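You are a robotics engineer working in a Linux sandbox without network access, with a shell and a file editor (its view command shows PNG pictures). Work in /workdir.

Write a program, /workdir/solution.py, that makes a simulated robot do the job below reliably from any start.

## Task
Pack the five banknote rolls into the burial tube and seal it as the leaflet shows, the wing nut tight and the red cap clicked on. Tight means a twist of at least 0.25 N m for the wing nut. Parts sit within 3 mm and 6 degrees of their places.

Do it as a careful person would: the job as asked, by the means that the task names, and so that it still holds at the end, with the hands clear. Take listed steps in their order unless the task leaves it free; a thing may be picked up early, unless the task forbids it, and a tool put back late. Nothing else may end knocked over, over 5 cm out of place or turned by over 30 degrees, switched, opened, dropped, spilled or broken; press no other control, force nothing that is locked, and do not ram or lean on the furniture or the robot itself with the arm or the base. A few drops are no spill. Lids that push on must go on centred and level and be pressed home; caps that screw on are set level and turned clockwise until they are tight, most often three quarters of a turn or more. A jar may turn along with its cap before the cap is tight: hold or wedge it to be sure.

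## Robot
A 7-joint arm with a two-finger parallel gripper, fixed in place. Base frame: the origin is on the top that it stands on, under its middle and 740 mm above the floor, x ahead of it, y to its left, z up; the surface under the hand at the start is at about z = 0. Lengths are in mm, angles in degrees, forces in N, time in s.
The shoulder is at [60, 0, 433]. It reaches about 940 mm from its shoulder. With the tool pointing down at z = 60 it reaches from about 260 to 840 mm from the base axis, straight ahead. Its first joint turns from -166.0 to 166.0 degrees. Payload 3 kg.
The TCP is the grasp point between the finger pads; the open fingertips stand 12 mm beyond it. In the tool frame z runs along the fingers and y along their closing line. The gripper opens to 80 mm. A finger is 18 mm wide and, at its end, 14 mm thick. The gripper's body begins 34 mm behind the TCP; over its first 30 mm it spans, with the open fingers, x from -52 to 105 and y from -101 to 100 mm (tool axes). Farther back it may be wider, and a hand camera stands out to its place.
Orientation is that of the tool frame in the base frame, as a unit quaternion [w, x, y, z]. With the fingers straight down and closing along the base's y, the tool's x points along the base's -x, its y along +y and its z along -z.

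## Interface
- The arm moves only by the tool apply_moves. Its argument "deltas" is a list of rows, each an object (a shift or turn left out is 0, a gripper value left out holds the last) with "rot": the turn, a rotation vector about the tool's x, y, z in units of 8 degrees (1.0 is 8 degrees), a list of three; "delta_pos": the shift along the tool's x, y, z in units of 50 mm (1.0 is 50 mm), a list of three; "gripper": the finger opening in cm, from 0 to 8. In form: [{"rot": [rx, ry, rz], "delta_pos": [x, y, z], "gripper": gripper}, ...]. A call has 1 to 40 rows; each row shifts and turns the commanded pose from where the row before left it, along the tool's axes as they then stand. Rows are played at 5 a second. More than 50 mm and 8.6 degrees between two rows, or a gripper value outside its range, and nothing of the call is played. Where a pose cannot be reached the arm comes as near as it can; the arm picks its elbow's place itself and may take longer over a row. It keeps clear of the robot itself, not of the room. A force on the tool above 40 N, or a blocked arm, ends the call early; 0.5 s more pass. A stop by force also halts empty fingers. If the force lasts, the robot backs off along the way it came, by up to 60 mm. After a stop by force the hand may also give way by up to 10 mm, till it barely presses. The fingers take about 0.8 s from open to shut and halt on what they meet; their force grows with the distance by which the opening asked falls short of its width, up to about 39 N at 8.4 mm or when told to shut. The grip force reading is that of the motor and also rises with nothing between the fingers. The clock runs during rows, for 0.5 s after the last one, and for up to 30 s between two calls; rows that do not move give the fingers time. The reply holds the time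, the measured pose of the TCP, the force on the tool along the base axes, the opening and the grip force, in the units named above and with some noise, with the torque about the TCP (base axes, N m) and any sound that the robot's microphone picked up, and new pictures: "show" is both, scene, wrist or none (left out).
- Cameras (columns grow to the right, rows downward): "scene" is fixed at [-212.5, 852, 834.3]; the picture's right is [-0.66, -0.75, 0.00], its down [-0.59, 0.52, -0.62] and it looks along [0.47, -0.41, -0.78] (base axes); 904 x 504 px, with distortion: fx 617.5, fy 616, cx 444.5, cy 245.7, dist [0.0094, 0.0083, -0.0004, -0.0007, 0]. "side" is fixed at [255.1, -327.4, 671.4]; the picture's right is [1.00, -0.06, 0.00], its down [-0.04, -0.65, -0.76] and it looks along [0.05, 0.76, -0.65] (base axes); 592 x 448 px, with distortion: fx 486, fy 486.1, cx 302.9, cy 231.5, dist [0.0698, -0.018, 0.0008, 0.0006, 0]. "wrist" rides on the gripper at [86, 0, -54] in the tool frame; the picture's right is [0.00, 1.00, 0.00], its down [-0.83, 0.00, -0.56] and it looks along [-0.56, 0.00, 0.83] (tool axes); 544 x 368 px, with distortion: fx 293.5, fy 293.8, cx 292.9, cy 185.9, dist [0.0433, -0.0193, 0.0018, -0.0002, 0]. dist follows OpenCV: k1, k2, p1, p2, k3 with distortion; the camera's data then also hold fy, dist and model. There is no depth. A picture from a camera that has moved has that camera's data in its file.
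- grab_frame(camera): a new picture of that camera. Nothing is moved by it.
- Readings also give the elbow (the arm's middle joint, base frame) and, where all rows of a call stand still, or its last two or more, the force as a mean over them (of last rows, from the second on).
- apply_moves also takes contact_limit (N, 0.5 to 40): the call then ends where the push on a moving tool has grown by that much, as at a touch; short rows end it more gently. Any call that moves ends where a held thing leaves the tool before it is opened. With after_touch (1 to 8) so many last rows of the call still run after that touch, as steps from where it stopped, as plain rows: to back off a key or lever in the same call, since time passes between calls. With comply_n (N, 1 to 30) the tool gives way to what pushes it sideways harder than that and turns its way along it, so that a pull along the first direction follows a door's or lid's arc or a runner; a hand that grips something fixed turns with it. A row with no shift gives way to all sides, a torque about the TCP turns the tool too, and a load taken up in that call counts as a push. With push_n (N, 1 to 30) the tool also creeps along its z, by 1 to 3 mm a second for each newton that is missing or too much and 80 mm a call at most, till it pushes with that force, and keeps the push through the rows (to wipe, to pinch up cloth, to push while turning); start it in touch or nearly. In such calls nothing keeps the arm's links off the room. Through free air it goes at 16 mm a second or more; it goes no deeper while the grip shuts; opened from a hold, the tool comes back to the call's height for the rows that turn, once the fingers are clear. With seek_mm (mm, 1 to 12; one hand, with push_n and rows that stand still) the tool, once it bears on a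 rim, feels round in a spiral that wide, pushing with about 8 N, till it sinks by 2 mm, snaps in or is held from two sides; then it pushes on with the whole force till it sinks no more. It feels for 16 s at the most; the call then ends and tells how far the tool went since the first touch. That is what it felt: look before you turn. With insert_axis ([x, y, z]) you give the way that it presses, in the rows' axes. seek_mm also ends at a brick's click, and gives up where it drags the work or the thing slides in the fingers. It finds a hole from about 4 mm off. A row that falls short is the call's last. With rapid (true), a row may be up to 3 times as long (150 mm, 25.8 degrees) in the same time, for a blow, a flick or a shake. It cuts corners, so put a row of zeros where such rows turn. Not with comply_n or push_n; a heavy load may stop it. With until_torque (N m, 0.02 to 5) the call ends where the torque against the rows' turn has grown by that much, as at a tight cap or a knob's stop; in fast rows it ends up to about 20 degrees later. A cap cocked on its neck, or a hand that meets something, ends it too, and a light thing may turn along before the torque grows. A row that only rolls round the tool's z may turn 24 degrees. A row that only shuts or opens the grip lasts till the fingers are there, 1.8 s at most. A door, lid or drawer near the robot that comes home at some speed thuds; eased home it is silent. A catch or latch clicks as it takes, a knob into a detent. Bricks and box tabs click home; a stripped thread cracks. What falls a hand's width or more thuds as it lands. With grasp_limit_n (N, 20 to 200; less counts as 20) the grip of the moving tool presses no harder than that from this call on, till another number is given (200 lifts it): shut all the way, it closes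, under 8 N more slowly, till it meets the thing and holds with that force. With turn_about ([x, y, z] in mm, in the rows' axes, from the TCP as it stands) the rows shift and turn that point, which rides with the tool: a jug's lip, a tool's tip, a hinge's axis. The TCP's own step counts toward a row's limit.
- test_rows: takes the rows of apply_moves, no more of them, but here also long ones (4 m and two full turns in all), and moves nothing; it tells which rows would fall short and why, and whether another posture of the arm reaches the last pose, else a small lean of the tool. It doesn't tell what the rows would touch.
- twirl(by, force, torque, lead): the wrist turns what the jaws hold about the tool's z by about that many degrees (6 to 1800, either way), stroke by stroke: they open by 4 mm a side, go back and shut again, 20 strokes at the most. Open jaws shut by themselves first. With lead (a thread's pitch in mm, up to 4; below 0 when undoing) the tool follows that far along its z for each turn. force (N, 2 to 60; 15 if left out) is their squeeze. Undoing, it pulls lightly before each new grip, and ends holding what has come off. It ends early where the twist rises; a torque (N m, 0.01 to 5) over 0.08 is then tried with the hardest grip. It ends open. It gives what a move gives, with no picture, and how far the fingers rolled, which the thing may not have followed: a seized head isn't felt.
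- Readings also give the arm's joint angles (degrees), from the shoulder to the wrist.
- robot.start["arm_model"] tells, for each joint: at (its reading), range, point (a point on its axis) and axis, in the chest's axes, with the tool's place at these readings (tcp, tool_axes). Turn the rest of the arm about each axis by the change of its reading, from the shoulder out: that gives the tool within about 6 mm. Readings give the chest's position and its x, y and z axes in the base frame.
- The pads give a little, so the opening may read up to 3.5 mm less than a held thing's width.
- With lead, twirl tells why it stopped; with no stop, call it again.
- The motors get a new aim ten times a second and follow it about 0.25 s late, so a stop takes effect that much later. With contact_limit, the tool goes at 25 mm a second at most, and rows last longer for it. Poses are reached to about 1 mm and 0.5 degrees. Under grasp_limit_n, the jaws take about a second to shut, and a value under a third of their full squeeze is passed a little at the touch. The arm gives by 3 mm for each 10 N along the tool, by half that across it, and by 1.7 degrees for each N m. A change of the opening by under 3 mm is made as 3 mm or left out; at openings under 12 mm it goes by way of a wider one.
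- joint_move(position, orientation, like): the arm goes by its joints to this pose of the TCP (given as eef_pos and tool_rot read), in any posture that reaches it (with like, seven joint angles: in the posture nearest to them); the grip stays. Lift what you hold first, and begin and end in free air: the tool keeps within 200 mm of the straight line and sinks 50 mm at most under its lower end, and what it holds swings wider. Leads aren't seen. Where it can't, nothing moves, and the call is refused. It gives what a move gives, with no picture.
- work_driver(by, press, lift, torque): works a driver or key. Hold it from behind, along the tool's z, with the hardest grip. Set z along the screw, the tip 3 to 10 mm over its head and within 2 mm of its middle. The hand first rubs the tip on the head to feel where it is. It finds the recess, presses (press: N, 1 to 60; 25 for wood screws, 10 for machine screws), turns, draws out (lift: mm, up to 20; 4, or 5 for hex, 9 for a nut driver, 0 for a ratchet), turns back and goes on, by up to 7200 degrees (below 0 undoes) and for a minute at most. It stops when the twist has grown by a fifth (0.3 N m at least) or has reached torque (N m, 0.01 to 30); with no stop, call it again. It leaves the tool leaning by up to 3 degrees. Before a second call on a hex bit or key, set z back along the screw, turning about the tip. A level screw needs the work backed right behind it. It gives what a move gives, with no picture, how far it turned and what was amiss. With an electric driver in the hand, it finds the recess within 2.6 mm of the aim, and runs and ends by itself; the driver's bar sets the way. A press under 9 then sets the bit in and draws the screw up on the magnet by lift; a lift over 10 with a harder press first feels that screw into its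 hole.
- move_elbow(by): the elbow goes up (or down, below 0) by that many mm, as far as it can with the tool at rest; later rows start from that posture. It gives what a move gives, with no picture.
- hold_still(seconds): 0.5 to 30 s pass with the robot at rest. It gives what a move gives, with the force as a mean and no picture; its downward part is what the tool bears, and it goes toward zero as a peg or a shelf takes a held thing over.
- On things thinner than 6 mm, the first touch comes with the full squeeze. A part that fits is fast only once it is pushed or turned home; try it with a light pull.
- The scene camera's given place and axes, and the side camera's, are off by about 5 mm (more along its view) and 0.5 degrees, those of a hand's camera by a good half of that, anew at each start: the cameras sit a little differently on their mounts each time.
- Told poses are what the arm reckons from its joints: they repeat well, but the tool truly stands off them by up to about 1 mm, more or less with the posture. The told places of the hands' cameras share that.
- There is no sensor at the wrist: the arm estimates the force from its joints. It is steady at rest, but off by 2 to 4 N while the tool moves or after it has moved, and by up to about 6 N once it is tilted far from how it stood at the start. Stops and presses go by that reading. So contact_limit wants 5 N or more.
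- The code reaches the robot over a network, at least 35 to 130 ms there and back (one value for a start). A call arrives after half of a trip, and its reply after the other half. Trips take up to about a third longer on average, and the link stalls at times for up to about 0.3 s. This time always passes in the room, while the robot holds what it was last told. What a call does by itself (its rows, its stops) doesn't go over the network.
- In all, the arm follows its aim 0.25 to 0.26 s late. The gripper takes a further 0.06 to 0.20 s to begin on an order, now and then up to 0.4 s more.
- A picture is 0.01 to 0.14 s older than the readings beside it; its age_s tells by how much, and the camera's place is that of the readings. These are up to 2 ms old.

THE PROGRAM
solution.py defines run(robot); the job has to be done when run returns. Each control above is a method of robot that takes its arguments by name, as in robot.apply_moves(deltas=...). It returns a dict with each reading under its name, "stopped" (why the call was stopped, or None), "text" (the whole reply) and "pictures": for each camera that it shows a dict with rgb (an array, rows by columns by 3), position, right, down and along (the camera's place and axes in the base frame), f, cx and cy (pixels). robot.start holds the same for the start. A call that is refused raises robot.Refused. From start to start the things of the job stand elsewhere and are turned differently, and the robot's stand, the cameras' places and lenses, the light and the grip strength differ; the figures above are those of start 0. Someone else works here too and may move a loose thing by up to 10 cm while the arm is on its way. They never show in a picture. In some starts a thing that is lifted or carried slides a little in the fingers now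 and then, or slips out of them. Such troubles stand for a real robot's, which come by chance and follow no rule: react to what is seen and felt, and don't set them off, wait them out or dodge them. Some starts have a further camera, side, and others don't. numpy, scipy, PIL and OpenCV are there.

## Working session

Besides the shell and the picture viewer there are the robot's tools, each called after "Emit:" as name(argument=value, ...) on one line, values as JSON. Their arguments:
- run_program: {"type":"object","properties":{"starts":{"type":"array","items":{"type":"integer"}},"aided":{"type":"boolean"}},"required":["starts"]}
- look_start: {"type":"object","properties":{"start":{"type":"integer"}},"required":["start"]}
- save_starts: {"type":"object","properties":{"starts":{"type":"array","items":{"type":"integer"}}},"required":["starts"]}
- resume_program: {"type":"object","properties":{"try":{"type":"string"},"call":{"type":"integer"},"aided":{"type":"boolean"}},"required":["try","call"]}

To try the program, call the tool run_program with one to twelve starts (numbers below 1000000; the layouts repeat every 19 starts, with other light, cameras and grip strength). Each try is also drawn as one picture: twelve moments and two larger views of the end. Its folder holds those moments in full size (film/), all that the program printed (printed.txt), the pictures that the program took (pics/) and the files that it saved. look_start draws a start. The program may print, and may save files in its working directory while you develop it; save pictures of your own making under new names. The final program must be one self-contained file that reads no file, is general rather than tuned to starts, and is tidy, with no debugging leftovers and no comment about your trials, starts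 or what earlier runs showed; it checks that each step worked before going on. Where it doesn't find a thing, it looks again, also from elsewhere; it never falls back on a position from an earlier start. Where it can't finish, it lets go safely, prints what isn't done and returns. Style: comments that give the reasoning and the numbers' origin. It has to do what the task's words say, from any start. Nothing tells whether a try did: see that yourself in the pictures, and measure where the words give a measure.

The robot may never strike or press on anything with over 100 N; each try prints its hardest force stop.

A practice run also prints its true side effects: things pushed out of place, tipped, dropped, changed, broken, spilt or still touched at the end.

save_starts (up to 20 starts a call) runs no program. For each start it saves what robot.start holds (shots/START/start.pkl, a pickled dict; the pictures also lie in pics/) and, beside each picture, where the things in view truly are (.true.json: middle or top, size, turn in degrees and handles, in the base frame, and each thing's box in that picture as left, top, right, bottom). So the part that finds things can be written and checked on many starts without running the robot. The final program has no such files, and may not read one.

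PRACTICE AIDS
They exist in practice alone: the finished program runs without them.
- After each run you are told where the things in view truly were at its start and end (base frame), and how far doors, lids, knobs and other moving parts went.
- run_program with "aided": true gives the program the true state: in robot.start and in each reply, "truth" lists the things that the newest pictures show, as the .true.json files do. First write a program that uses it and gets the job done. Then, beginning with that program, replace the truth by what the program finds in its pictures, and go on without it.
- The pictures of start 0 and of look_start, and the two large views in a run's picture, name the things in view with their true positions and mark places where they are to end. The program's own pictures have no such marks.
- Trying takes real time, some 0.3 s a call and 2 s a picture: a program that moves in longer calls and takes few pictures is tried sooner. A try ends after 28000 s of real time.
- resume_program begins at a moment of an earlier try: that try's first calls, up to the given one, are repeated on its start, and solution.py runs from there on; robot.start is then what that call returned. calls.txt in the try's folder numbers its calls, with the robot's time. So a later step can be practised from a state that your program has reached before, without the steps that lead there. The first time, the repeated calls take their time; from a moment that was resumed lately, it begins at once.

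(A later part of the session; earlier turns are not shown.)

```bash
cd /workdir; cat src/i_job.py
```

```text
# ---------------------------------------------------------------------------------------------
# The job

# The hand cannot follow these parts all the way down beside the rod; they slide the rest (mm).
FALL = {"ring": 25, "puck": 65, "carrier": 20, "roll": 11, "washer": 8}

# The attitudes in which parts may be laid down. A disc that is let go up to 11 degrees short of
# standing on its edge rights itself; from 14 degrees on it would topple.
LAID = {"roll": [tipped(90)], "cap": [tipped(90)],
        "nut": [tipped(LYING["nut"])] + [tipped(90) @ spin(2, roll) for roll in (-14, 14)],
        **dict.fromkeys(DISCS, [tipped(tilt) for tilt in (96, 101, 180)])}

TIGHT_TWIST = 0.5       # N m: twice the 0.25 asked for, as one reading is only good to 0.15
WINGS_CLEAR = 62        # the opening that lets the jaws swing round the wings
HUB_CLEAR = 24          # the opening that leaves nearly 3 mm on each side of the nut's hub
STROKE = 194            # half a turn, and 14 degrees of slack for the fingers to close behind the wings


class Job(Hands):
    def __init__(self, robot):
        super().__init__(robot)
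        self.shunned = []           # the holds that led to trouble in the present step
        self.resisted = False       # whether the nut has borne the tight twist

    def goals(self, name):
        """Where the next part of this name belongs. The nut may start at any turn."""
        if name == "roll":
            # The cups on the robot's side are hardest to reach, so they are filled while the
            # cups beside them are still empty.
            cups = [self.built[2].T @ shift(cup + Z * CUP_FLOOR) for cup in CUPS]
            cup = min((T for T in cups if gap(put(T, [30 * Z]), self.built[3:]) > 10),
                      key=lambda T: norm(T[:3, 3] - SHOULDER))
            return [Goal(cup, CUP_RIM - CUP_FLOOR, (0, FALL[name]))]
        seat = self.foot.T @ shift(Z * SEATS[name])
        return [Goal(seat @ turn(Z * yaw), ROD_TIP - SEATS[name], (0, FALL.get(name, 3)))
                for yaw in (range(0, 180, 15) if name == "nut" else [0])]

    # -- Finding the next part

    def examine(self, name, place, *old):
        """Close looks for a part near a place: from above, then at a slant, which tells its height
        and which end is which. What is found takes the old one's place among the loose things."""
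        views, facing, period, others = [], None, 180, self.screens(*old)
        thing = old[0] if old and self.possible(old[0], others) else None
        for lean in (25, 2, 2):     # from 215 mm a pixel is 0.7 mm; the big parts need a wider view
            views.append(self.look_at(place, 215 if SHAPES[name].radius < 40 else 300, facing, period, lean))
            found = self.search(name, views, place, old)
            if thing:       # what was thought of it so far stays in the running
                thing = fit(thing, views, others, [2, 2, 2, 3, 3, 3], (2, 1.5))
                found.append(self.settled(merit_of(thing, views, others), thing, views, others))
            merit, thing = max(found, default=(0, None),        # each 10 cm from the place costs 0.03
                               key=lambda f: f[0] - 0.0003 * norm(f[1].middle - place))
            self.trace("examined", thing=(old or [thing])[0], found=thing, views=views, merit=merit)
            if merit < (0.5 if len(views) == 1 else 1) * sure(name):
                break
            place, lying, clear = thing.middle, abs(thing.T[2, 2]) < 0.7, 1
            if name == "cap" or name == "roll" and lying or name in DISCS and name in self.fallen:
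                thing, clear = right_way_up(thing, views, others)
                self.trace("ends", thing=thing, found=thing, views=views, clear=clear)
            needed = 3 if name in STEEL and tilt_of(thing.T) > 1 else 2
            if len(views) >= needed and (clear >= 1 or len(views) == 3):
                self.loose = [t for t in self.loose if t not in old] + [thing]
                return True
            facing = heading_of(thing.T[:, 2] if lying else -self.arm.tool[:, 0]) + 90
            if lying and name in DISCS:         # first its top, then its underside
                facing, period = facing + 180 * len(views) - 90, 360
            elif lying and name == "cap" and len(views) == 1:       # first its hole, then its dome
                facing -= 90
        self.loose = [t for t in self.loose if t not in old]
        return False

    def find(self, name):
        """The parts of this name that are surely seen, after a close look at those in doubt. While
        there is none, the whole table is searched again, each time from elsewhere."""
        def known(doubt):
            return [t for t in self.loose if t.name == name and t.doubt == doubt]

        for thing in known(True):
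            self.examine(name, thing.middle, thing)
        for x, facing in ((0, 90), (-70, 0), (150, 0)):        # the board's middle, near side and far edge
            if known(False):
                break
            for _, guess in self.search(name, self.sweep(x, facing, 570 if name in self.fallen else 380))[:3]:
                if self.examine(name, guess.middle):
                    break
        return known(False)

    # -- Getting it into the hand

    def free_places(self, shape, *but):
        """Open places on the board, the most open and the best to reach first."""
        grid = level_grid(np.arange(-110, 111, 20.0), np.arange(-310, 311, 20.0), BOARD_TOP)
        grid, things = put(self.board.T, grid).reshape(-1, 3), self.things(self.table, self.board, *but)
        low, high = (gap(grid[:, None] + Z * z, things, far=far) for z, far in ((8, 70), (110, 160)))
        merit = low + 0.5 * high - 0.15 * np.abs(norm(grid - SHOULDER * [1, 1, 0], axis=1) - 400)
        if shape.name in ("roll", "cap"):       # what can roll away is not carried farther than need be
            whence = [t.middle for t in self.screens(*self.built) if t.shape is shape]
            merit -= 0.1 * np.min([norm(grid - place, axis=1) for place in whence] or [0], axis=0)
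        inside = (BOARD_HALF - np.abs(put(inv(self.board.T), grid)[:, :2])).min(1)
        places = []
        for k in np.argsort(-merit):
            fits = min(low[k] - 10, inside[k] + 8) > shape.high[0]
            if fits and all(norm(grid[k] - place) > 70 for place in places):
                places.append(grid[k])
        return places[:5]

    def rests(self, shape, *but):
        """Goals at open places: first standing, then also lying for the parts that can."""
        standing = turned(UPRIGHT, 30, SYMMETRY[shape.name]) if shape.name in SYMMETRY else UPRIGHT
        for attitudes in [standing] + [turned([R], 60) for R in LAID.get(shape.name, ())]:
            for place, R in itertools.product(self.free_places(shape, *but), attitudes):
                yield Goal(resting(shape, R, place), fall=(0, 2 if shape.name in DISCS and R[2, 2] < 0 else 8))

    def stopover(self, shape, plan_for, goals, *but):
        """What plan_for makes of the first rest from which the part can be taken to its goal;
        failing that, of the first rest that it can reach at all."""
        fallback = None
        for rest in self.rests(shape, *but):
            plan = plan_for([rest])
            if plan and Choice([Thing(shape, rest.T)], self.things(*but), self.arm.q).transfer(goals):
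                return plan
            fallback = fallback or plan
        return fallback

    def pulls(self, roll):
        """The level moves, of up to 12 cm, that are free for the arm, the held pipe and a roll in it."""
        arm, things = self.arm, self.things(roll)
        pipe, fixed = self.held.moved(arm.aim), self.things(roll, self.table, self.board)
        for heading in range(0, 360, 15):
            ways = np.outer(np.arange(10, 121, 10), spin(2, heading) @ X)
            tools = np.array([shift(way) @ arm.aim for way in ways])
            trail = follow(arm.q[None], tools)[0, 1:]
            free = ((gap(pipe.skin + ways[:, None], fixed) > 2) & (room(tools, arm.width, things) > TIGHT)
                    & (gap(roll.skin + 3 * Z + ways[:, None], things) > 1)
                    & (arm_gap(trail, things) > ARM_MARGIN) & (headroom(trail).min(1) > 0))
            yield from ways[np.logical_and.accumulate(free)]

    def rake(self, roll):
        """Draw a roll that is beyond the fingers' reach toward the robot, with the pipe held over
        it like a beaker. The pipe's rim keeps 3 mm above the board, which is under a roll's middle."""
        arm, pipes = self.arm, self.find("pipe")
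        # The pipe's bore is 104 mm and a roll 65 mm long, so it may be about 20 mm off centre.
        offsets = level_grid(*[np.arange(-21, 22, 7.0)] * 2, BOARD_TOP + 3).reshape(-1, 3)
        over = [Thing(SHAPES["pipe"], shift(roll.middle * [1, 1, 0] + offset)) for offset in offsets]
        distance = norm(roll.middle - SHOULDER)     # the nearer the pipe is set down, the better
        goals = [Goal(pipe.T, cost=(norm(pipe.middle - SHOULDER) - distance + 50) / 2) for pipe in over
                 if gap(roll.skin, [pipe]) > 6 and gap(pipe.skin, self.things(self.table, self.board)) > 4]
        plan = Choice(pipes, self.things(), arm.q).transfer(goals)
        if not plan:
            raise Trouble("a roll is beyond the hand's reach")
        pipe, berth = plan[0], plan[3]
        self.trace("rake", hold=plan[1], take=plan[2].cost, leave=plan[3].cost)
        self.take(*plan[:3])
        self.travel(berth.q)
        seat = self.aim_load(berth)
        arm.glide(raised(seat, berth.top[2, 3] - seat[2, 3]))
        arm.glide(seat, speed=25, contact_limit=TOUCH)
        way = min(self.pulls(roll), key=lambda way: norm(roll.middle + way - SHOULDER), default=0 * Z)
        arm.glide(shift(way) @ seat, shift(way - 4 * unit(way)) @ seat, speed=20, contact_limit=TOUCH)
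        self.trace("raked", way=way)
        self.suspect(roll, shift(way) @ roll.T)
        arm.glide(raised(arm.aim, berth.top[2, 3] - seat[2, 3]), speed=60)
        self.set_aside(Goal(pipe.T, fall=(0, 8)))

    def make_way(self, part):
        """Do something about a part that the hand cannot take as it lies; returns whether anything was done."""
        pipes = [t for t in self.loose if t.name == "pipe" and t is not part]
        if gap(part.skin, pipes, far=100) < 100:        # the palm reaches out 100 mm
            self.fetch("pipe")
            self.set_aside(*(rest for rest in self.rests(SHAPES["pipe"]) if norm(rest.T[:3, 3] - part.middle) > 190))
        elif part.name == "roll":
            self.rake(part)
        elif part.name == "pipe" and tilt_of(part.T) > 45:      # its ends are alike, so try the other one
            self.loose[self.loose.index(part)] = flipped(part)
        else:
            return False
        return True

    def fetch(self, name):
        """Take a part in a hold that gets it to its place; returns the berth there. If there is no
        such hold, the part is first set down at an open place."""
        for _ in range(5):
            parts, goals = self.find(name), self.goals(name)
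            parts = [p for p in parts if gap(p.skin, self.built[2:]) < 3] or parts      # clear the cups first
            choice = Choice(parts, self.things(), self.arm.q, self.shunned, self.blocked)
            plan = choice.transfer(goals)
            if plan:
                self.trace("plan " + name, hold=plan[1], take=plan[2].cost, leave=plan[3].cost)
                self.take(*plan[:3])
                return plan[3]
            plan = self.stopover(SHAPES[name], choice.transfer, goals, *parts[:len(parts) == 1])
            if plan:
                self.trace("restage", place=plan[3].goal.T[:3, 3], hold=plan[1], take=plan[2].cost, leave=plan[3].cost)
                self.take(*plan[:3])
                self.loose.append(Thing(SHAPES[name], self.deliver(plan[3]).T, name in self.fallen))
            elif not (parts and self.make_way(parts[0])):
                break
        raise Trouble(f"the hand finds no way to put the {name} in its place")

    def way_to(self, goals):
        """A berth at one of the goals for the load as it sits in the hand now, or None."""
        hold = Hold(inv(self.held.T), self.hold.width)
        return best_berth(self.held.shape, hold, goals, self.things(), self.arm.q)

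    def put_back(self):
        """Return the load to where it was taken. It may have twisted in the fingers in any way, so it
        is carried as if it hung straight down from them, and is let down by touch."""
        arm, (part, tool) = self.arm, self.source
        pad, down = Z * PAD, -arm.tool[2, :3]
        self.held = self.held.moved(about(pad, swing(unit(self.held.middle - pad), down)))
        arm.glide((raised(arm.tool, 16), 40), aloft(arm.tool, self.body(), self.things()), speed=60)
        top = aloft(tool, self.body(), self.things())
        found = best_posture([tool, top], self.things(), arm.q, spare=1)
        if not found:
            raise Trouble(f"there is no place to put the {part.name} down")
        self.travel(found[1][-1])
        arm.move(tool, speed=20, contact_limit=TOUCH)
        self.trace("put back", goal=tool)
        if arm.tool[2, 3] - tool[2, 3] > 2 * part.shape.radius:     # it cannot hang that low
            raise Trouble(f"something is in the way where the {part.name} was")
        self.fallen.add(part.name)
        self.suspect(part, part.T)
        self.let_go(top[2, 3])

    def set_aside(self, *rather):
        """Put the load down at one of these goals, or else at an open place, or else back."""
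        berth = self.way_to(rather) or self.stopover(self.held.shape, self.way_to, self.goals(self.held.name))
        if self.twisted or not berth:
            return self.put_back()
        thing = self.deliver(berth)
        self.suspect(thing, thing.T)

    # -- Putting it in its place

    def carrier_turn(self):
        """By how much the carrier is turned from the leaflet's way, one cup toward the leaflet."""
        return wrap(heading_of(self.built[2].T[:, 0]) - self.heading, 72)

    def crank(self, goal):
        """A roll that goes in off centre turns the carrier; still held, it serves as a crank to
        turn it back. Its play in the cup takes up one degree."""
        self.arm.move(raised(self.arm.tool, 1), speed=10)       # pressed on, the carrier would tilt
        goal.T = self.watch_carrier(self.look()) @ goal.T
        off = self.carrier_turn()
        if abs(off) > 1.5:
            rod, cup = self.foot.T[:3, 3], goal.T[:3, 3]
            way = put(about(rod, turn(-Z * (off + np.sign(off)))), cup) - cup
            self.arm.move(shift(way) @ self.arm.aim, speed=8, contact_limit=TOUCH, loaded=True)
            self.trace("cranked", off=off)
            goal.T = self.watch_carrier(self.look()) @ goal.T

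    def deliver(self, berth):
        """Bring the held part to a berth and leave it there; returns it as it should stand."""
        shape, goal = self.held.shape, berth.goal
        self.travel(berth.q)
        try:
            self.lower(berth, self.bring(berth))
            if goal.depth and shape.name == "roll":
                self.crank(goal)
            if goal.depth and shape.name == "lid":
                self.press(18, 3)     # on top of the 7 N of the landing
        except Trouble:     # what slips out right over its place may still land in it
            if self.grips() or norm((self.held.moved(self.arm.tool).T - goal.T)[:2, 3]) > 10:
                raise
        self.let_go(berth.top[2, 3])
        return Thing(shape, goal.T @ berth.turned_by)

    def sight(self, thing, view):
        """A part that should be at its place on the stack: as it fits best there, and as it fits
        best hanging higher up, each with its merit."""
        error, others = self.stack_error(view), self.screens()
        seated = fit(thing.moved(error), [view], others, [1, 1, 0.5, 0.5, 0.5, 3], (3, 2, 1.5))
        hung = best_motion(seated, np.array([shift(Z * h) for h in np.arange(4, 70, 1.5)]), [view], others)[1]
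        hung = best_motion(hung, shakes(hung.middle, [1, 1, 2, 4, 4, 3]), [view], others)[1]
        hung = fit(hung, [view], others, [2, 2, 3, 4, 4, 4], (3, 2, 1.5))
        self.trace("placed", thing=thing, found=seated, views=[view], merit=merit_of(seated, [view], others), sights=evidence(seated, [view], others)[1], free=merit_of(hung, [view], others), dz=hung.middle[2] - seated.middle[2], tilt=tilt_of(hung.T))
        return [(merit_of(t, [view], others), unspun(t.moved(inv(error)), thing)) for t in (seated, hung)]

    def confirm(self, thing, share=0.8):
        """See that the part is at its place, if need be from a second side, and count it as built.
        If it isn't, it counts as loose again."""
        for facing in (None, 90, 135):
            view = (self.look(opening=80) if facing is None else
                    self.look_at(thing.middle, 220, heading_of(-self.arm.tool[:, 0]) + facing, 180, 10))
            # The hanging fit has more freedom, so it has to be better by 15 % to count. If it ends
            # within the place's tolerance all the same, it is just the better fit of a seated part.
            (merit, seated), (other, hung) = self.sight(thing, view)
            if other > 1.15 * merit and hung.middle[2] - thing.middle[2] < 3.5 and tilt_of(hung.T) < 6:
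                merit, seated = other, hung
            if merit > share * sure(thing.name) and other < 1.15 * merit:
                self.built.append(seated)
                return True
        self.fallen.add(thing.name)
        self.loose.append(hung if other > 1.2 * sure(thing.name) else Thing(thing.shape, thing.T, doubt=True))
        return False

    def add(self, name, attempt):
        """One attempt to put a part in its place. One that is still held is first tried as it is."""
        as_it_is = self.held and self.held.name == name and attempt % 3     # every third time, grip anew
        berth = self.way_to(self.goals(name)) if as_it_is else None
        if self.held and not berth:
            self.set_aside()
        if berth or self.find(name):
            return self.confirm(self.deliver(berth or self.fetch(name)))
        print(f"The {name} is not on the table; it may have got to its place after all.")
        return self.confirm(Thing(SHAPES[name], self.goals(name)[0].T), 0.6)

    def check_carrier(self, attempt):
        """See from above that the carrier is full and stands square: 3 degrees put a roll 2 mm off
        its place. If it doesn't, the last roll is put in once more, which cranks it."""
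        while len(self.built[3:]) < KIT["roll"]:
            if not self.add("roll", attempt):
                return False
        view = self.look_at(self.built[2].middle, 260)
        self.watch_carrier(view)
        for roll in self.built[3:]:
            if colouring(roll, [view], self.screens(roll)) < 0.3:
                self.built.remove(roll)
                self.fallen.add("roll")
                self.suspect(roll, roll.T)
                return False
        self.trace("square", off=self.carrier_turn())
        if abs(self.carrier_turn()) < 3:
            return True
        roll = self.built.pop()
        again = attempt < 3 and Choice([roll], self.things(), self.arm.q).transfer(self.goals("roll"))
        (self.loose if again else self.built).append(roll)
        return not again

    def add_pipe(self, attempt):
        """A pipe that fell may have turned the carrier or knocked a roll out. Then it is taken clear
        of them, and they are checked again first."""
        if "pipe" in self.fallen and not (self.held and self.held.name == "pipe") and self.find("pipe"):
            if gap(self.find("pipe")[0].skin, self.built[2:]) < 30 and not self.held:
                self.fetch("pipe")
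                self.set_aside()
            if not self.check_carrier(attempt - 1):
                return False
        return self.add("pipe", attempt)

    # -- Screwing the nut down and pressing the cap on

    def hover(self, tip, rolls, leans):
        """Go 50 mm over the pose that has the fingertips at a point, turned so that the hand can
        then roll through these angles, and leaning as little as the arm allows; returns that pose.
        A rod near the robot leaves little choice between a folded elbow and the camera mast, so if
        need be the joints may go right to their ends."""
        for lean, spare in itertools.product(leans, (3, 1, -1)):
            ways = []
            for heading in range(0, 360, 10):
                start = shift(tip) @ stance(heading, lean) @ shift(-Z * FINGERTIP)
                path = [start @ turn(Z * angle) for angle in rolls] + [raised(start, 50)]
                found = best_posture(path, self.things(), self.arm.q, spare)
                ways += [(found[0], found[1][-1], start)] if found else []
            if ways:
                _, q, start = min(ways, key=lambda way: way[0])
                self.travel(q)
                return start
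        raise Trouble("the hand cannot get over the rod")

    def watch_nut(self):
        """Measure the nut's turn and height on the rod; returns it as the arm has to aim at it."""
        view, nut = self.look(opening=80), self.built.pop()
        error, others = self.stack_error(view), self.screens()
        down = Thing(nut.shape, error @ self.foot.T @ shift(Z * NUT_DOWN))
        # All heights on the thread, and a little across the picture, as the wings are only 3.6 mm thick.
        steps = np.array([shift(Z * height + view.T[:3, 0] * across)
                          for height in range(-2, 11) for across in np.arange(-1.5, 1.6, 0.5)])
        starts = (Thing(nut.shape, down.T @ turn(Z * yaw)) for yaw in range(0, 180, 3))
        _, found = max((best_motion(s, steps, [view], others, "fine") for s in starts), key=lambda f: f[0])
        found = fit(found, [view], others, [0.4, 0.4, 1, 0, 0, 3], (2, 1.5))
        self.trace("nut", thing=down, found=found, views=[view], merit=merit_of(found, [view], others))
        seen = merit_of(found, [view], others) > 0.7 * sure("nut")
        self.built.append(found.moved(inv(error)) if seen else nut)
        if not seen:
            raise Trouble("the nut is not seen on the rod")
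        return found

    def pull_tight(self):
        """Turn on in small steps while the nut resists, till it is tight; returns the twist. That
        grows by about 0.02 N m a degree, and is judged by the mean of four readings. To spare the
        thread, the hand stands still after a reading that is well above the mark."""
        twists = []
        while len(twists) < 4 or len(twists) < 15 and 0.2 < np.mean(twists[-4:]) < TIGHT_TWIST:
            step = 0 if twists and twists[-1] > TIGHT_TWIST + 0.2 else 3
            self.arm.move(self.arm.aim @ turn(Z * step), rest=2, loaded=True)
            twists.append(self.arm.reply["torque"][2])
        self.trace("pulled", twists=str(twists))
        return np.mean(twists[-4:])

    def stroke(self, start):
        """Roll clockwise to a stroke past start; returns whether the nut resists. The fingers' sides
        push the wings: a grip on the hub would rock the tube and shake the carrier out of its place.
        The torque stop lies above the reading's noise, and each stop is checked by pulling on."""
        arm = self.arm
        arm.grip(HUB_CLEAR, grasp_limit_n=FULL_SQUEEZE)
        for _ in range(8):
            done = 90 + twist(start @ turn(Z * 90), arm.aim)[2]
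            marks = [start @ turn(Z * angle) for angle in (90, STROKE) if angle > done + 2]
            if not marks or not arm.move(*marks, until_torque=0.35, loaded=True):
                break
            reached = self.pull_tight()
            if reached >= TIGHT_TWIST:
                print(f"The nut resists with {reached:.2f} N m.")
                return True
        return False

    def nut_is_tight(self):
        """The nut has to resist and also be seen down on the washer, since a crossed thread resists too."""
        return self.resisted and self.built[-1].T[2, 3] - self.foot.T[2, 3] < NUT_DOWN + 3

    def tighten(self, _attempt):
        """Screw the nut down by half turns, after each of which the wings stand as before. The wrist
        needs 45 degrees beyond a stroke for the last pull."""
        arm, self.hold = self.arm, HOLDS["nut"][0]
        start = self.hover(put(self.built[-1].T @ self.hold.T, Z * FINGERTIP), (240, 120, 0), [0])
        tool = self.watch_nut().T @ self.hold.T
        if self.nut_is_tight():
            return True
        square = heading_of((inv(start) @ tool)[:, 0]) % 180
        start = pose(start[:3, :3], tool[:3, 3])
        arm.glide(*(raised(start, 50) @ turn(Z * square * share) for share in (0.5, 1)), opening=WINGS_CLEAR)
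        if arm.move((raised(arm.aim, -25), 100), raised(arm.aim, -50), speed=25, contact_limit=TOUCH + 1):
            raise Trouble("the fingers met something on the way to the nut")
        try:
            # The hand follows the nut down, but stays clear of the washer.
            lowest = put(self.foot.T, Z * NUT_DOWN)[2] + self.hold.T[2, 3]
            for _ in range(18):     # 7.5 mm of thread take 12 half turns
                self.resisted = self.stroke(start)
                if self.resisted:
                    break
                arm.grip(WINGS_CLEAR)
                arm.glide(start @ turn(Z * 90), start, sweep=8 if arm.astray() else 20)
                start = raised(start, -min(THREAD_PITCH / 2, max(0, start[2, 3] - lowest)))
                arm.glide(start, loaded=True)
        finally:
            arm.grip(WINGS_CLEAR)
        arm.glide((raised(arm.aim, 25), 60), raised(arm.aim, 50))
        self.watch_nut()
        return self.nut_is_tight()

    def click_cap(self, attempt):
        """Press the cap home with the shut fingertips; such fits take up to about 25 N. It is on
        once it has clicked, or if the hardest press still leaves it at the height of its place."""
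        if self.built[-1].name != "cap" and not self.add("cap", attempt):
            return False
        arm, home = self.arm, Thing(SHAPES["cap"], self.goals("cap")[0].T)
        tool = self.hover(put(home.T, Z * home.shape.high[2]), [0], (0, 4, 8, 12))
        tool = self.stack_error(self.look(opening=80)) @ tool
        arm.grip(0, grasp_limit_n=SQUEEZE["cap"])
        arm.glide(raised(tool, 18), speed=60)
        arm.move(raised(tool, -3), speed=12, contact_limit=TOUCH)
        self.trace("touched", goal=tool)
        force = min(30 + 3 * attempt, 36)       # the arm stops by itself at 40 N
        self.press(force, max(0, arm.tool[2, 3] - tool[2, 3]))
        height = arm.tool[2, 3] - tool[2, 3]
        self.trace("cap", goal=tool, clicked=arm.clicked)
        arm.glide(raised(tool, 50), speed=60, loaded=True)
        print("The cap has clicked." if arm.clicked else "No click was heard from the cap.")
        self.built.pop()
        return self.confirm(home) and (arm.clicked or attempt >= 2 and height < 0.8)

    # -- The whole

    def persist(self, name, work):
        """Try a step till it has worked. After trouble, what was known of the part is in doubt."""
        self.shunned = []
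        for attempt in range(10):
            try:
                if work(attempt):
                    return
                print(f"The {name} is not yet as it should be.")
            except self.mishaps as trouble:
                print(f"Trouble with the {name}: {trouble}.")
                self.shunned.append(self.hold)
                self.back_off()
                for thing in self.loose:
                    thing.doubt |= thing.name == name
        raise Trouble(f"ten attempts with the {name} failed")

    def steps(self):
        """The leaflet's steps: what each does, the part it is about, and one attempt at it."""
        def adding(*names):
            return [(f"put the {name} on", name, partial(self.add, name)) for name in names]

        return [*adding("ring", "puck", "carrier", *["roll"] * KIT["roll"]),
                ("check the carrier", "roll", self.check_carrier),
                ("put the pipe on", "pipe", self.add_pipe),
                *adding("lid", "washer", "nut"),
                ("tighten the nut", "nut", self.tighten),
                *adding("cap"),
                ("click the cap home", "cap", self.click_cap)]

    def withdraw(self):
        """Let go of any load, on something that bears it, and take the hand clear."""
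        arm = self.arm
        if self.held:
            try:
                self.set_aside()
            except self.mishaps:        # then straight down, till it is borne
                arm.move(raised(arm.tool, -arm.tool[2, 3]), speed=25, contact_limit=TOUCH)
                arm.grip(self.hold.width + 8)
        arm.move((raised(arm.tool, 16), 40), raised(arm.tool, 60), speed=100)


def run(robot):
    job = Job(robot)
    steps = job.steps()
    try:
        job.survey()
        while steps:
            job.persist(*steps[0][1:])
            steps.pop(0)
        print("The tube is packed and sealed.")
    except job.mishaps as trouble:
        print(f"Stopped: {trouble}. Not done: {', '.join(step[0] for step in steps)}.")
    job.withdraw()
```

```bash
cd /workdir; cat src/g_plan.py src/b_parts.py
```

```text
# ---------------------------------------------------------------------------------------------
# Ways to hold the parts, and the choice among them

PAD, FINGERTIP = 4.3, 12.0      # the middle and the end of the pads, beyond the TCP
PAD_HALF = np.array([9, 7.75])  # half of their width and of their length


def pad_drop(lean):
    """How far the pads' lowest corner is under their middle."""
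    return PAD_HALF @ [abs(np.sin(np.radians(lean))), np.cos(np.radians(lean))]


def pinch(pad, lean, heading=0):
    """The hand pose that has the pads' middle at a point."""
    return shift(pad) @ stance(heading, lean) @ shift(-Z * PAD)


class Hold:
    """The tool's pose in a part's frame. The part is width wide there; the jaws come and go with
    spare mm more."""

    def __init__(self, T, width, spare=14, cost=0.0):
        self.T, self.width, self.spare, self.cost = T, width, spare, cost


def overturning(name):
    """Holds for a disc that lies upside down. Leaning far one way and then far the other, the hand
    stands it on its edge, from where it is taken like any lying part. The upright holds only serve
    to get it out into the open first."""
    shape = SHAPES[name]
    over = about(shape.middle, turn(X * 180))
    return [Hold(over @ pinch((0, 0, pad_drop(a) + 1.6), a), round(2 * shape.high[0]))
            for a in (48, -31, 20, 0, -10)]


# With the fingers straight down the rod would strike the palm long before the big parts are home.
# Leaning by about 40 degrees lets it pass between the palm and the camera. Lying parts are taken
# with the hand leaning one way, so that it leans the other way once they stand.
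STEEP = (38, 43, 47)
HOLDS = {
    "ring": [Hold(pinch((0, y, pad_drop(a) + z), a), 6, 16, 10 * (z + 2))
             for a in STEEP + (0, 20, -20) for y in (-55, 55) for z in (-2, 0.8)],
    "puck": [Hold(pinch((2, 0, pad_drop(a) + z), a), 54, cost=4 * z)
             for a in STEEP + (0, 10, 20, 30, -10, -20, -28) for z in (2, 5)]
    + [Hold(pinch((0, 0, 10), a), 54, cost=30) for a in (52, -32, -58)] + overturning("puck"),
    "carrier": [Hold(pinch((1, 0, 42), a, heading), 16)
                for a in STEEP[:2] + (0,) for heading in range(0, 72, 12)],
    "roll": [Hold(pinch((2 * np.sign(a), 0, 57 if abs(a) < 40 else 52), a), 24, 13, 0.2 * abs(a))
             for a in (12, 24, 34, 44, 62, 0, -28, -43, -52)],
    "pipe": [Hold(pinch((0, y, 104), a), 3, 16) for a in STEEP[:2] + (0, -20, -35) for y in (-53.6, 53.6)],
    "lid": [Hold(pinch((1, 0, pad_drop(a) + 18), a), 43, 12) for a in STEEP[:2] + (0, 20, -20)],
    "washer": [Hold(pinch((0, 0, pad_drop(a) + 1.6), a), 30, cost=0.5 * abs(a))
               for a in (0, 10, -10, 20, -20, 30, -28, 40, 48)]
    + [Hold(pinch((-2, 0, 8), a), 30, cost=30) for a in (-43, -50)] + overturning("washer"),
    "nut": [Hold(pinch((0, 0, pad_drop(0) + 1.6), 0), 18)],
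    "cap": [Hold(pinch((6 * np.sign(a), 0, 15), a), 15, cost=0.3 * abs(a)) for a in (-43, -50, -58, 62, 70)]
    + [Hold(pinch((0, 0, 20), 0), 15)],
}
SYMMETRY = {"carrier": 72, "nut": 180}      # all others are round; they are tried every 10 degrees


class Goal:
    """A pose for a part. The part goes in straight down through its last depth mm, and is let go
    between fall[0] and fall[1] mm above the pose."""

    def __init__(self, T, depth=0.0, fall=(0.0, 0.0), cost=0.0):
        self.T, self.depth, self.fall, self.cost = T, depth, fall, cost


class Berth:
    """Where the hand takes or leaves a part that is turned so at its goal: the hand's pose when it
    is clear above it (top), and the posture that the joint move there ends in."""

    def __init__(self, cost, goal, turned_by, top, q):
        self.cost, self.goal, self.turned_by, self.top, self.q = cost, goal, turned_by, top, q


def room(tools, opening, things):
    """The gap that hand poses leave. The body needs 2.5 mm more than the fingers, being farther
    from the camera; table and board are so well known that fingertips may come 3 mm nearer."""
    floors = [t for t in things if t.shape in (TABLE, BOARD)]
    tips = put(tools, finger_points(opening))
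    return np.min([gap(put(tools, HAND_BODY), things, far=8) - 2.5, gap(tips, floors, far=2) * 3,
                   gap(tips, [t for t in things if t not in floors], far=6)], axis=0)


TIGHT = 1.5     # the least room to plan with: the arm is true to about 1 mm


def lowest_lift(tools, opening, things, fall):
    """For each hand pose, the least lift within fall that leaves room, and the room there. Things
    stand on the table, so room only grows with the lift."""
    def lifted(heights):
        return room(tools + heights[:, None, None] * (shift(Z) - np.eye(4)), opening, things)

    low, high = (np.full(len(tools), float(h)) for h in fall)
    enough = np.minimum(TIGHT + 0.5, lifted(high) - 0.1)
    high = np.where(lifted(low) >= enough, low, high)
    while (high - low).max() > 0.4:
        middle = (low + high) / 2
        good = lifted(middle) >= enough
        low, high = np.where(good, low, middle), np.where(good, middle, high)
    return high, lifted(high + 3 * (high > fall[0]))


def aloft(tool, points, things):
    """The hand pose raised till the points are at travel height and well clear of all."""
    tool = raised(tool, max(20, TRAVEL_HEIGHT - put(tool, points)[:, 2].min()))
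    for _ in range(14):
        if gap(put(tool, points), things) > 20:
            break
        tool = raised(tool, 12)
    return tool


def board_frame(things):
    return next(t.T for t in things if t.shape is WALLS)


def strayed(part, things):
    """Whether a part has got among the neighbour's things."""
    return put(inv(board_frame(things)), part.middle)[1] < -NEIGHBOUR


def lead_in(part, things):
    """The hand comes straight down on a part, except that a finger has to enter a tipped pipe by its
    mouth, and that joint moves have to end well off the walls. Then it comes down with this shift,
    of a fingertip's length and 10 mm to spare."""
    if part.name == "pipe" and abs(part.T[2, 2]) < 0.97:
        return shift(part.T[:3, 2] * 26)
    board = board_frame(things)
    return shift(-26 * board[:3, :2] @ (put(inv(board), part.middle)[:2] > CORNER - 60))


def best_berth(shape, hold, goals, things, near, taken=None):
    """The best way to have the hand at one of the goals with this hold, or None. taken is the part
    itself where it is still to be taken."""
    opening = hold.width + (hold.spare if taken else 8)
    turns, options = [turn(Z * a) for a in range(0, 360, SYMMETRY.get(shape.name, 10))], []
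    for goal in goals:
        tools = goal.T @ np.array(turns) @ hold.T
        keep = np.flatnonzero((tools[:, 2, 2] < 0.1) & (np.abs(tools[:, 2, 1]) < 0.37))     # jaws about level
        if len(keep):
            keep = keep[room(shift(Z * goal.fall[1]) @ tools[keep], opening, things) >= TIGHT]
        if len(keep):
            lifts, rooms = lowest_lift(tools[keep], opening, things, goal.fall)
            # A fall, a narrow gap and slanting jaws all count against a berth.
            costs = 0.5 * lifts + 8 * np.clip(4.5 - rooms, 0, None) + 60 * np.abs(tools[keep, 2, 1])
            options += [(goal.cost + cost, goal, turns[k], raised(tools[k], lift))
                        for cost, k, lift in zip(costs, keep, lifts)]
    points = np.concatenate([hand_points(80)[::3], put(inv(hold.T), shape.skin)])
    best = None
    for cost, goal, turned_by, tool in sorted(options, key=lambda o: o[0]):
        if best and cost + 10 > best.cost:
            break
        if not len(postures(tool)):
            continue
        aside = lead_in(taken, things) if taken else np.eye(4)
        top = aloft(raised(aside @ goal.T @ turned_by @ hold.T, goal.depth), points, things)
        way = np.array(between(aside @ tool, top, 15, 10))
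        if min(room(way, opening, things).min(), room(tool[None], hold.width, things)[0] + 1) < TIGHT:
            continue
        if taken and room(way[:4], opening, [taken]).min() < 1 or gap(put(top, points), things + [TRUNK]) <= 12:
            continue
        found = best_posture([tool, aside @ tool, top], things, near)
        if found and (best is None or cost + found[0] < best.cost):
            best = Berth(cost + found[0], goal, turned_by, top, found[1][-1])
    return best


def contacts(part):
    """Pairs of opposite points where the jaws can take a part however it lies, each with a cost and
    a lean of the hand."""
    def leaning(pairs, leans=(-26, -13, 0, 15, 30, 40, 48)):
        return [(P, cost, lean) for P, cost in pairs for lean in leans]

    if part.name == "nut":      # across the hub, on the wing tips, or 25 degrees askew across the hub
        spots = np.array([(0, 9, 7), (24.5, 0, 16), (3.8, 8.2, 7), (-3.8, 8.2, 7)])
        return leaning((put(part.T, [P, P * [-1, -1, 1]]), cost) for P, cost in zip(spots, (50, 50, 90, 90)))
    if abs(part.T[2, 2]) > 0.9 or part.name not in ("roll", "cap"):
        return []
    radius, length = part.shape.high[::2]
    across = np.outer([1, -1], radius * unit(np.cross(Z, part.T[:3, 2])))
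    stations = (length / 2, 9, length - 9) if part.name == "roll" else (length / 2,)
    sides = [(put(part.T, Z * z) + across, 50 + 0.3 * abs(z - length / 2)) for z in stations]
    ends = put(part.T, [0 * Z, length * Z]) + Z * radius / 4
    # Against a wall the pads only get to the near half of the ends, with camera or palm down at the table.
    return leaning(sides + [(ends, 80)]) + leaning([(ends + 0.55 * side, 130) for side in across], (-34, 55))


def free_holds(part, things):
    """Holds for a part as it happens to lie: about level jaws, leaning either way, and as low as
    there is room. Best are those where both points of contact lie well inside the pads."""
    holds = []
    for (P, cost, lean), side in itertools.product(contacts(part), (90, -90)):
        span = P[0] - P[1]
        ahead, width = np.cross(Z, unit(span)), norm(span[:2])
        tools = np.array([pinch(P.mean(0) + ahead * way, lean, heading_of(span) + side)
                          for way in (0, -3, 3, -5.5, 5.5)])
        lifts, clear = lowest_lift(tools, width + 13, things, (0, 12))
        tools[:, 2, 3] += lifts
        inside = (PAD_HALF - np.abs(put(inv(tools), P)[..., ::2] - [0, PAD])).min((1, 2))
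        inside[clear < TIGHT] = -np.inf
        if inside.max() > -0.5 and abs(unit(span)[2]) < 0.4:    # steeper, it would slide on the pads
            holds.append(Hold(inv(part.T) @ tools[inside.argmax()], width, 13, cost - 4 * inside.max()))
    return holds


class Choice:
    """The ways to take one of some like parts, each worked out when it is first needed. Holds that
    have led to trouble (shunned) are used only if the others are much worse. Where something unknown
    has blocked the fingers twice, a part that has other faces to offer is taken by those."""

    def __init__(self, parts, things, near, shunned=(), blocked=()):
        self.others, self.ways = {part: [t for t in things if t is not part] for part in parts}, []
        for part in parts:
            holds = HOLDS[part.name] + free_holds(part, self.others[part])
            if strayed(part, things):       # leaning by under 18 degrees keeps palm and camera high
                holds = [hold for hold in holds if (part.T @ hold.T)[2, 2] < -0.95]
            widths = [width for place, width in blocked if norm(place - part.middle) < 8]
            bars = [sum(abs(width - hold.width) < 4 for width in widths) // 2 for hold in holds]
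            self.ways += [(hold.cost + 60 * shunned.count(hold), hold, part)
                          for hold, bar in zip(holds, bars) if bar == min(bars)]
        self.ways.sort(key=lambda way: way[0])
        self.near, self.takes = near, {}

    def take(self, part, hold):
        if (part, hold) not in self.takes:
            self.takes[part, hold] = best_berth(part.shape, hold, [Goal(part.T)], self.others[part],
                                                self.near, taken=part)
        return self.takes[part, hold]

    def transfer(self, goals):
        """The best part to take, its hold, and the berths for taking it and for leaving it at one
        of the goals; or None."""
        best, leaves = (np.inf,), {}
        for cost, hold, part in self.ways:
            leave = leaves.get(hold, False)
            if leave is None or cost + (leave.cost if leave else 5) + 8 > best[0]:
                continue
            take = self.take(part, hold)
            if take and not leave:
                leave = leaves[hold] = best_berth(part.shape, hold, goals, self.others[part], take.q)
            if take and leave and cost + take.cost + leave.cost < best[0]:
                best = cost + take.cost + leave.cost, part, hold, take, leave
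        return best[1:] or None
# ---------------------------------------------------------------------------------------------
# The kit. A part's origin is the middle of its underside, with z up as in the leaflet.

BORE = 4.3                                  # all that goes on the 8 mm rod has this hole
CUPS = [put(turn(Z * 72 * k), X * 35.1) for k in range(5)]
CUP_FLOOR, CUP_RIM = 4.0, 21.5
WING = [(8.2, 1.3), (22.4, 8.2), (24.7, 18.0), (20.1, 21.3), (8.2, 11.5)]

SHAPES = {shape.name: shape for shape in (
    Shape([Tube(58, 0, 6, bore=52.1)], 6, "ring"),
    Shape([Tube(27, 0, 14, bore=4.5)], 3, "puck", "blue"),
    Shape([Tube(50.5, 0, CUP_FLOOR, bore=BORE), Tube(8, CUP_FLOOR, 48, bore=BORE)]
          + [Tube(15.15, CUP_FLOOR, CUP_RIM, bore=12.65, at=c[:2]) for c in CUPS], 5, "carrier"),
    Shape([Tube(10.7, 0, 2, top=12), Tube(12, 2, 63), Tube(12, 63, 65, top=10.7), Tube(1.7, -0.1, 65.1)],
          2.5, "roll", "orange"),
    Shape([Tube(55.2, 0, 110, bore=52.1)], 6, "pipe"),
    Shape([Tube(51.5, 0, 10, bore=BORE), Tube(57.8, 10, 16, bore=BORE), Tube(20.5, 16, 31.5, bore=BORE)],
          4, "lid"),
    Shape([Tube(15, 0, 9, bore=4.4)], 2, "washer"),
    Shape([Tube(9.3, 0, 12, bore=4.2), Tube(9.3, 12, 13, bore=4.2, top=8.1), prism(WING, (-1.8, 1.8)),
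           prism([(-x, z) for x, z in WING], (-1.8, 1.8))], 1.8, "nut"),
    Shape([Tube(7.4, 0, 20.5, bore=4), Tube(7.4, 20.5, 23, top=4)], 1.5, "cap", "red", dome=20))}

SMALL, STEEL, DISCS = ("washer", "nut", "cap"), ("washer", "nut"), ("washer", "puck")

# The foot: a square plate, the spigot that ring and pipe go round, and the rod.
PLATE, SPIGOT, ROD_TIP = 10.0, 24.0, 186.0
FOOT = Shape([box((-60, 60), (-60, 60), (0, PLATE)), Tube(51.5, PLATE, SPIGOT, top=49.3),
              Tube(4, SPIGOT, ROD_TIP)], 5)

# Where each part's underside comes to rest, above the foot's: the heights of the parts under it.
# The nut slides down to where its thread takes, and is then screwed down onto the washer.
SEATS = {"ring": PLATE, "puck": SPIGOT, "carrier": SPIGOT + 14, "pipe": PLATE + 6, "lid": 116.0,
         "washer": 147.5, "nut": 164.0, "cap": 177.4}
NUT_DOWN, THREAD_PITCH = 156.5, 1.25        # an M8 thread

# The board's frame: the origin is on the table under its middle, x points to the leaflet, y along
# the board. Fixed on it are the foot's frame, two rails for the ring and five roll holders.
BOARD_TOP, RAIL_TOP, BOARD_HALF = 8.0, 14.0, np.array([150.0, 350.0])
FOOT_PLACE = np.array([30.0, 0.0, BOARD_TOP])
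RAILS = [box((12, 128), (y - 3, y + 3), (BOARD_TOP, RAIL_TOP)) for y in (130, 190)]
HOLDERS = [Tube(17, BOARD_TOP, 16, bore=12.8, at=(x, 295)) for x in range(-110, 111, 55)]
BOARD = Shape([box((-150, 150), (-350, 350), (0, BOARD_TOP))], 10,
              lines=rectangle(144, 344, BOARD_TOP) + rectangle(68.6, 68.6, 16, 30)
              + rectangle(60.8, 60.8, 16, 30))
FRAME = Shape([box((-38.6, 98.6), (-68.6, 68.6), (BOARD_TOP, 16))], 4,
              lines=rectangle(68.6, 68.6, 16, 30) + rectangle(60.8, 60.8, 16, 30))
FITTINGS = Shape(RAILS + HOLDERS, 6)

# The leaflet leans back at 60 degrees on a prop; the origin is under its lower edge.
CARD = [(0, -210, 5), (0, 210, 5), (148, 210, 266), (148, -210, 266)]
LEAFLET = Shape([prism([(-3, 0), (195, 0), (153, 266), (148, 266)], (-210, 210))], 10,
                lines=list(zip(CARD, CARD[1:] + CARD[:1])))
LEAFLET_PLACE = np.array([169.5, 0.0, 0.0])

# The table, and the two walls of the corner it stands in (the board's frame).
TABLE = Shape([box((-1500, 1500), (-1500, 1500), (-300, 0))], 500)
CORNER = np.array([382.0, 650.0])
WALLS = Shape([box((CORNER[0], 900), (-1500, 1500), (0, 1500)),
               box((-1500, 900), (CORNER[1], 1200), (0, 1500))], 500)
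NEIGHBOUR = 570.0       # this far the other way, 22 cm past the board, begin things that have no model
```

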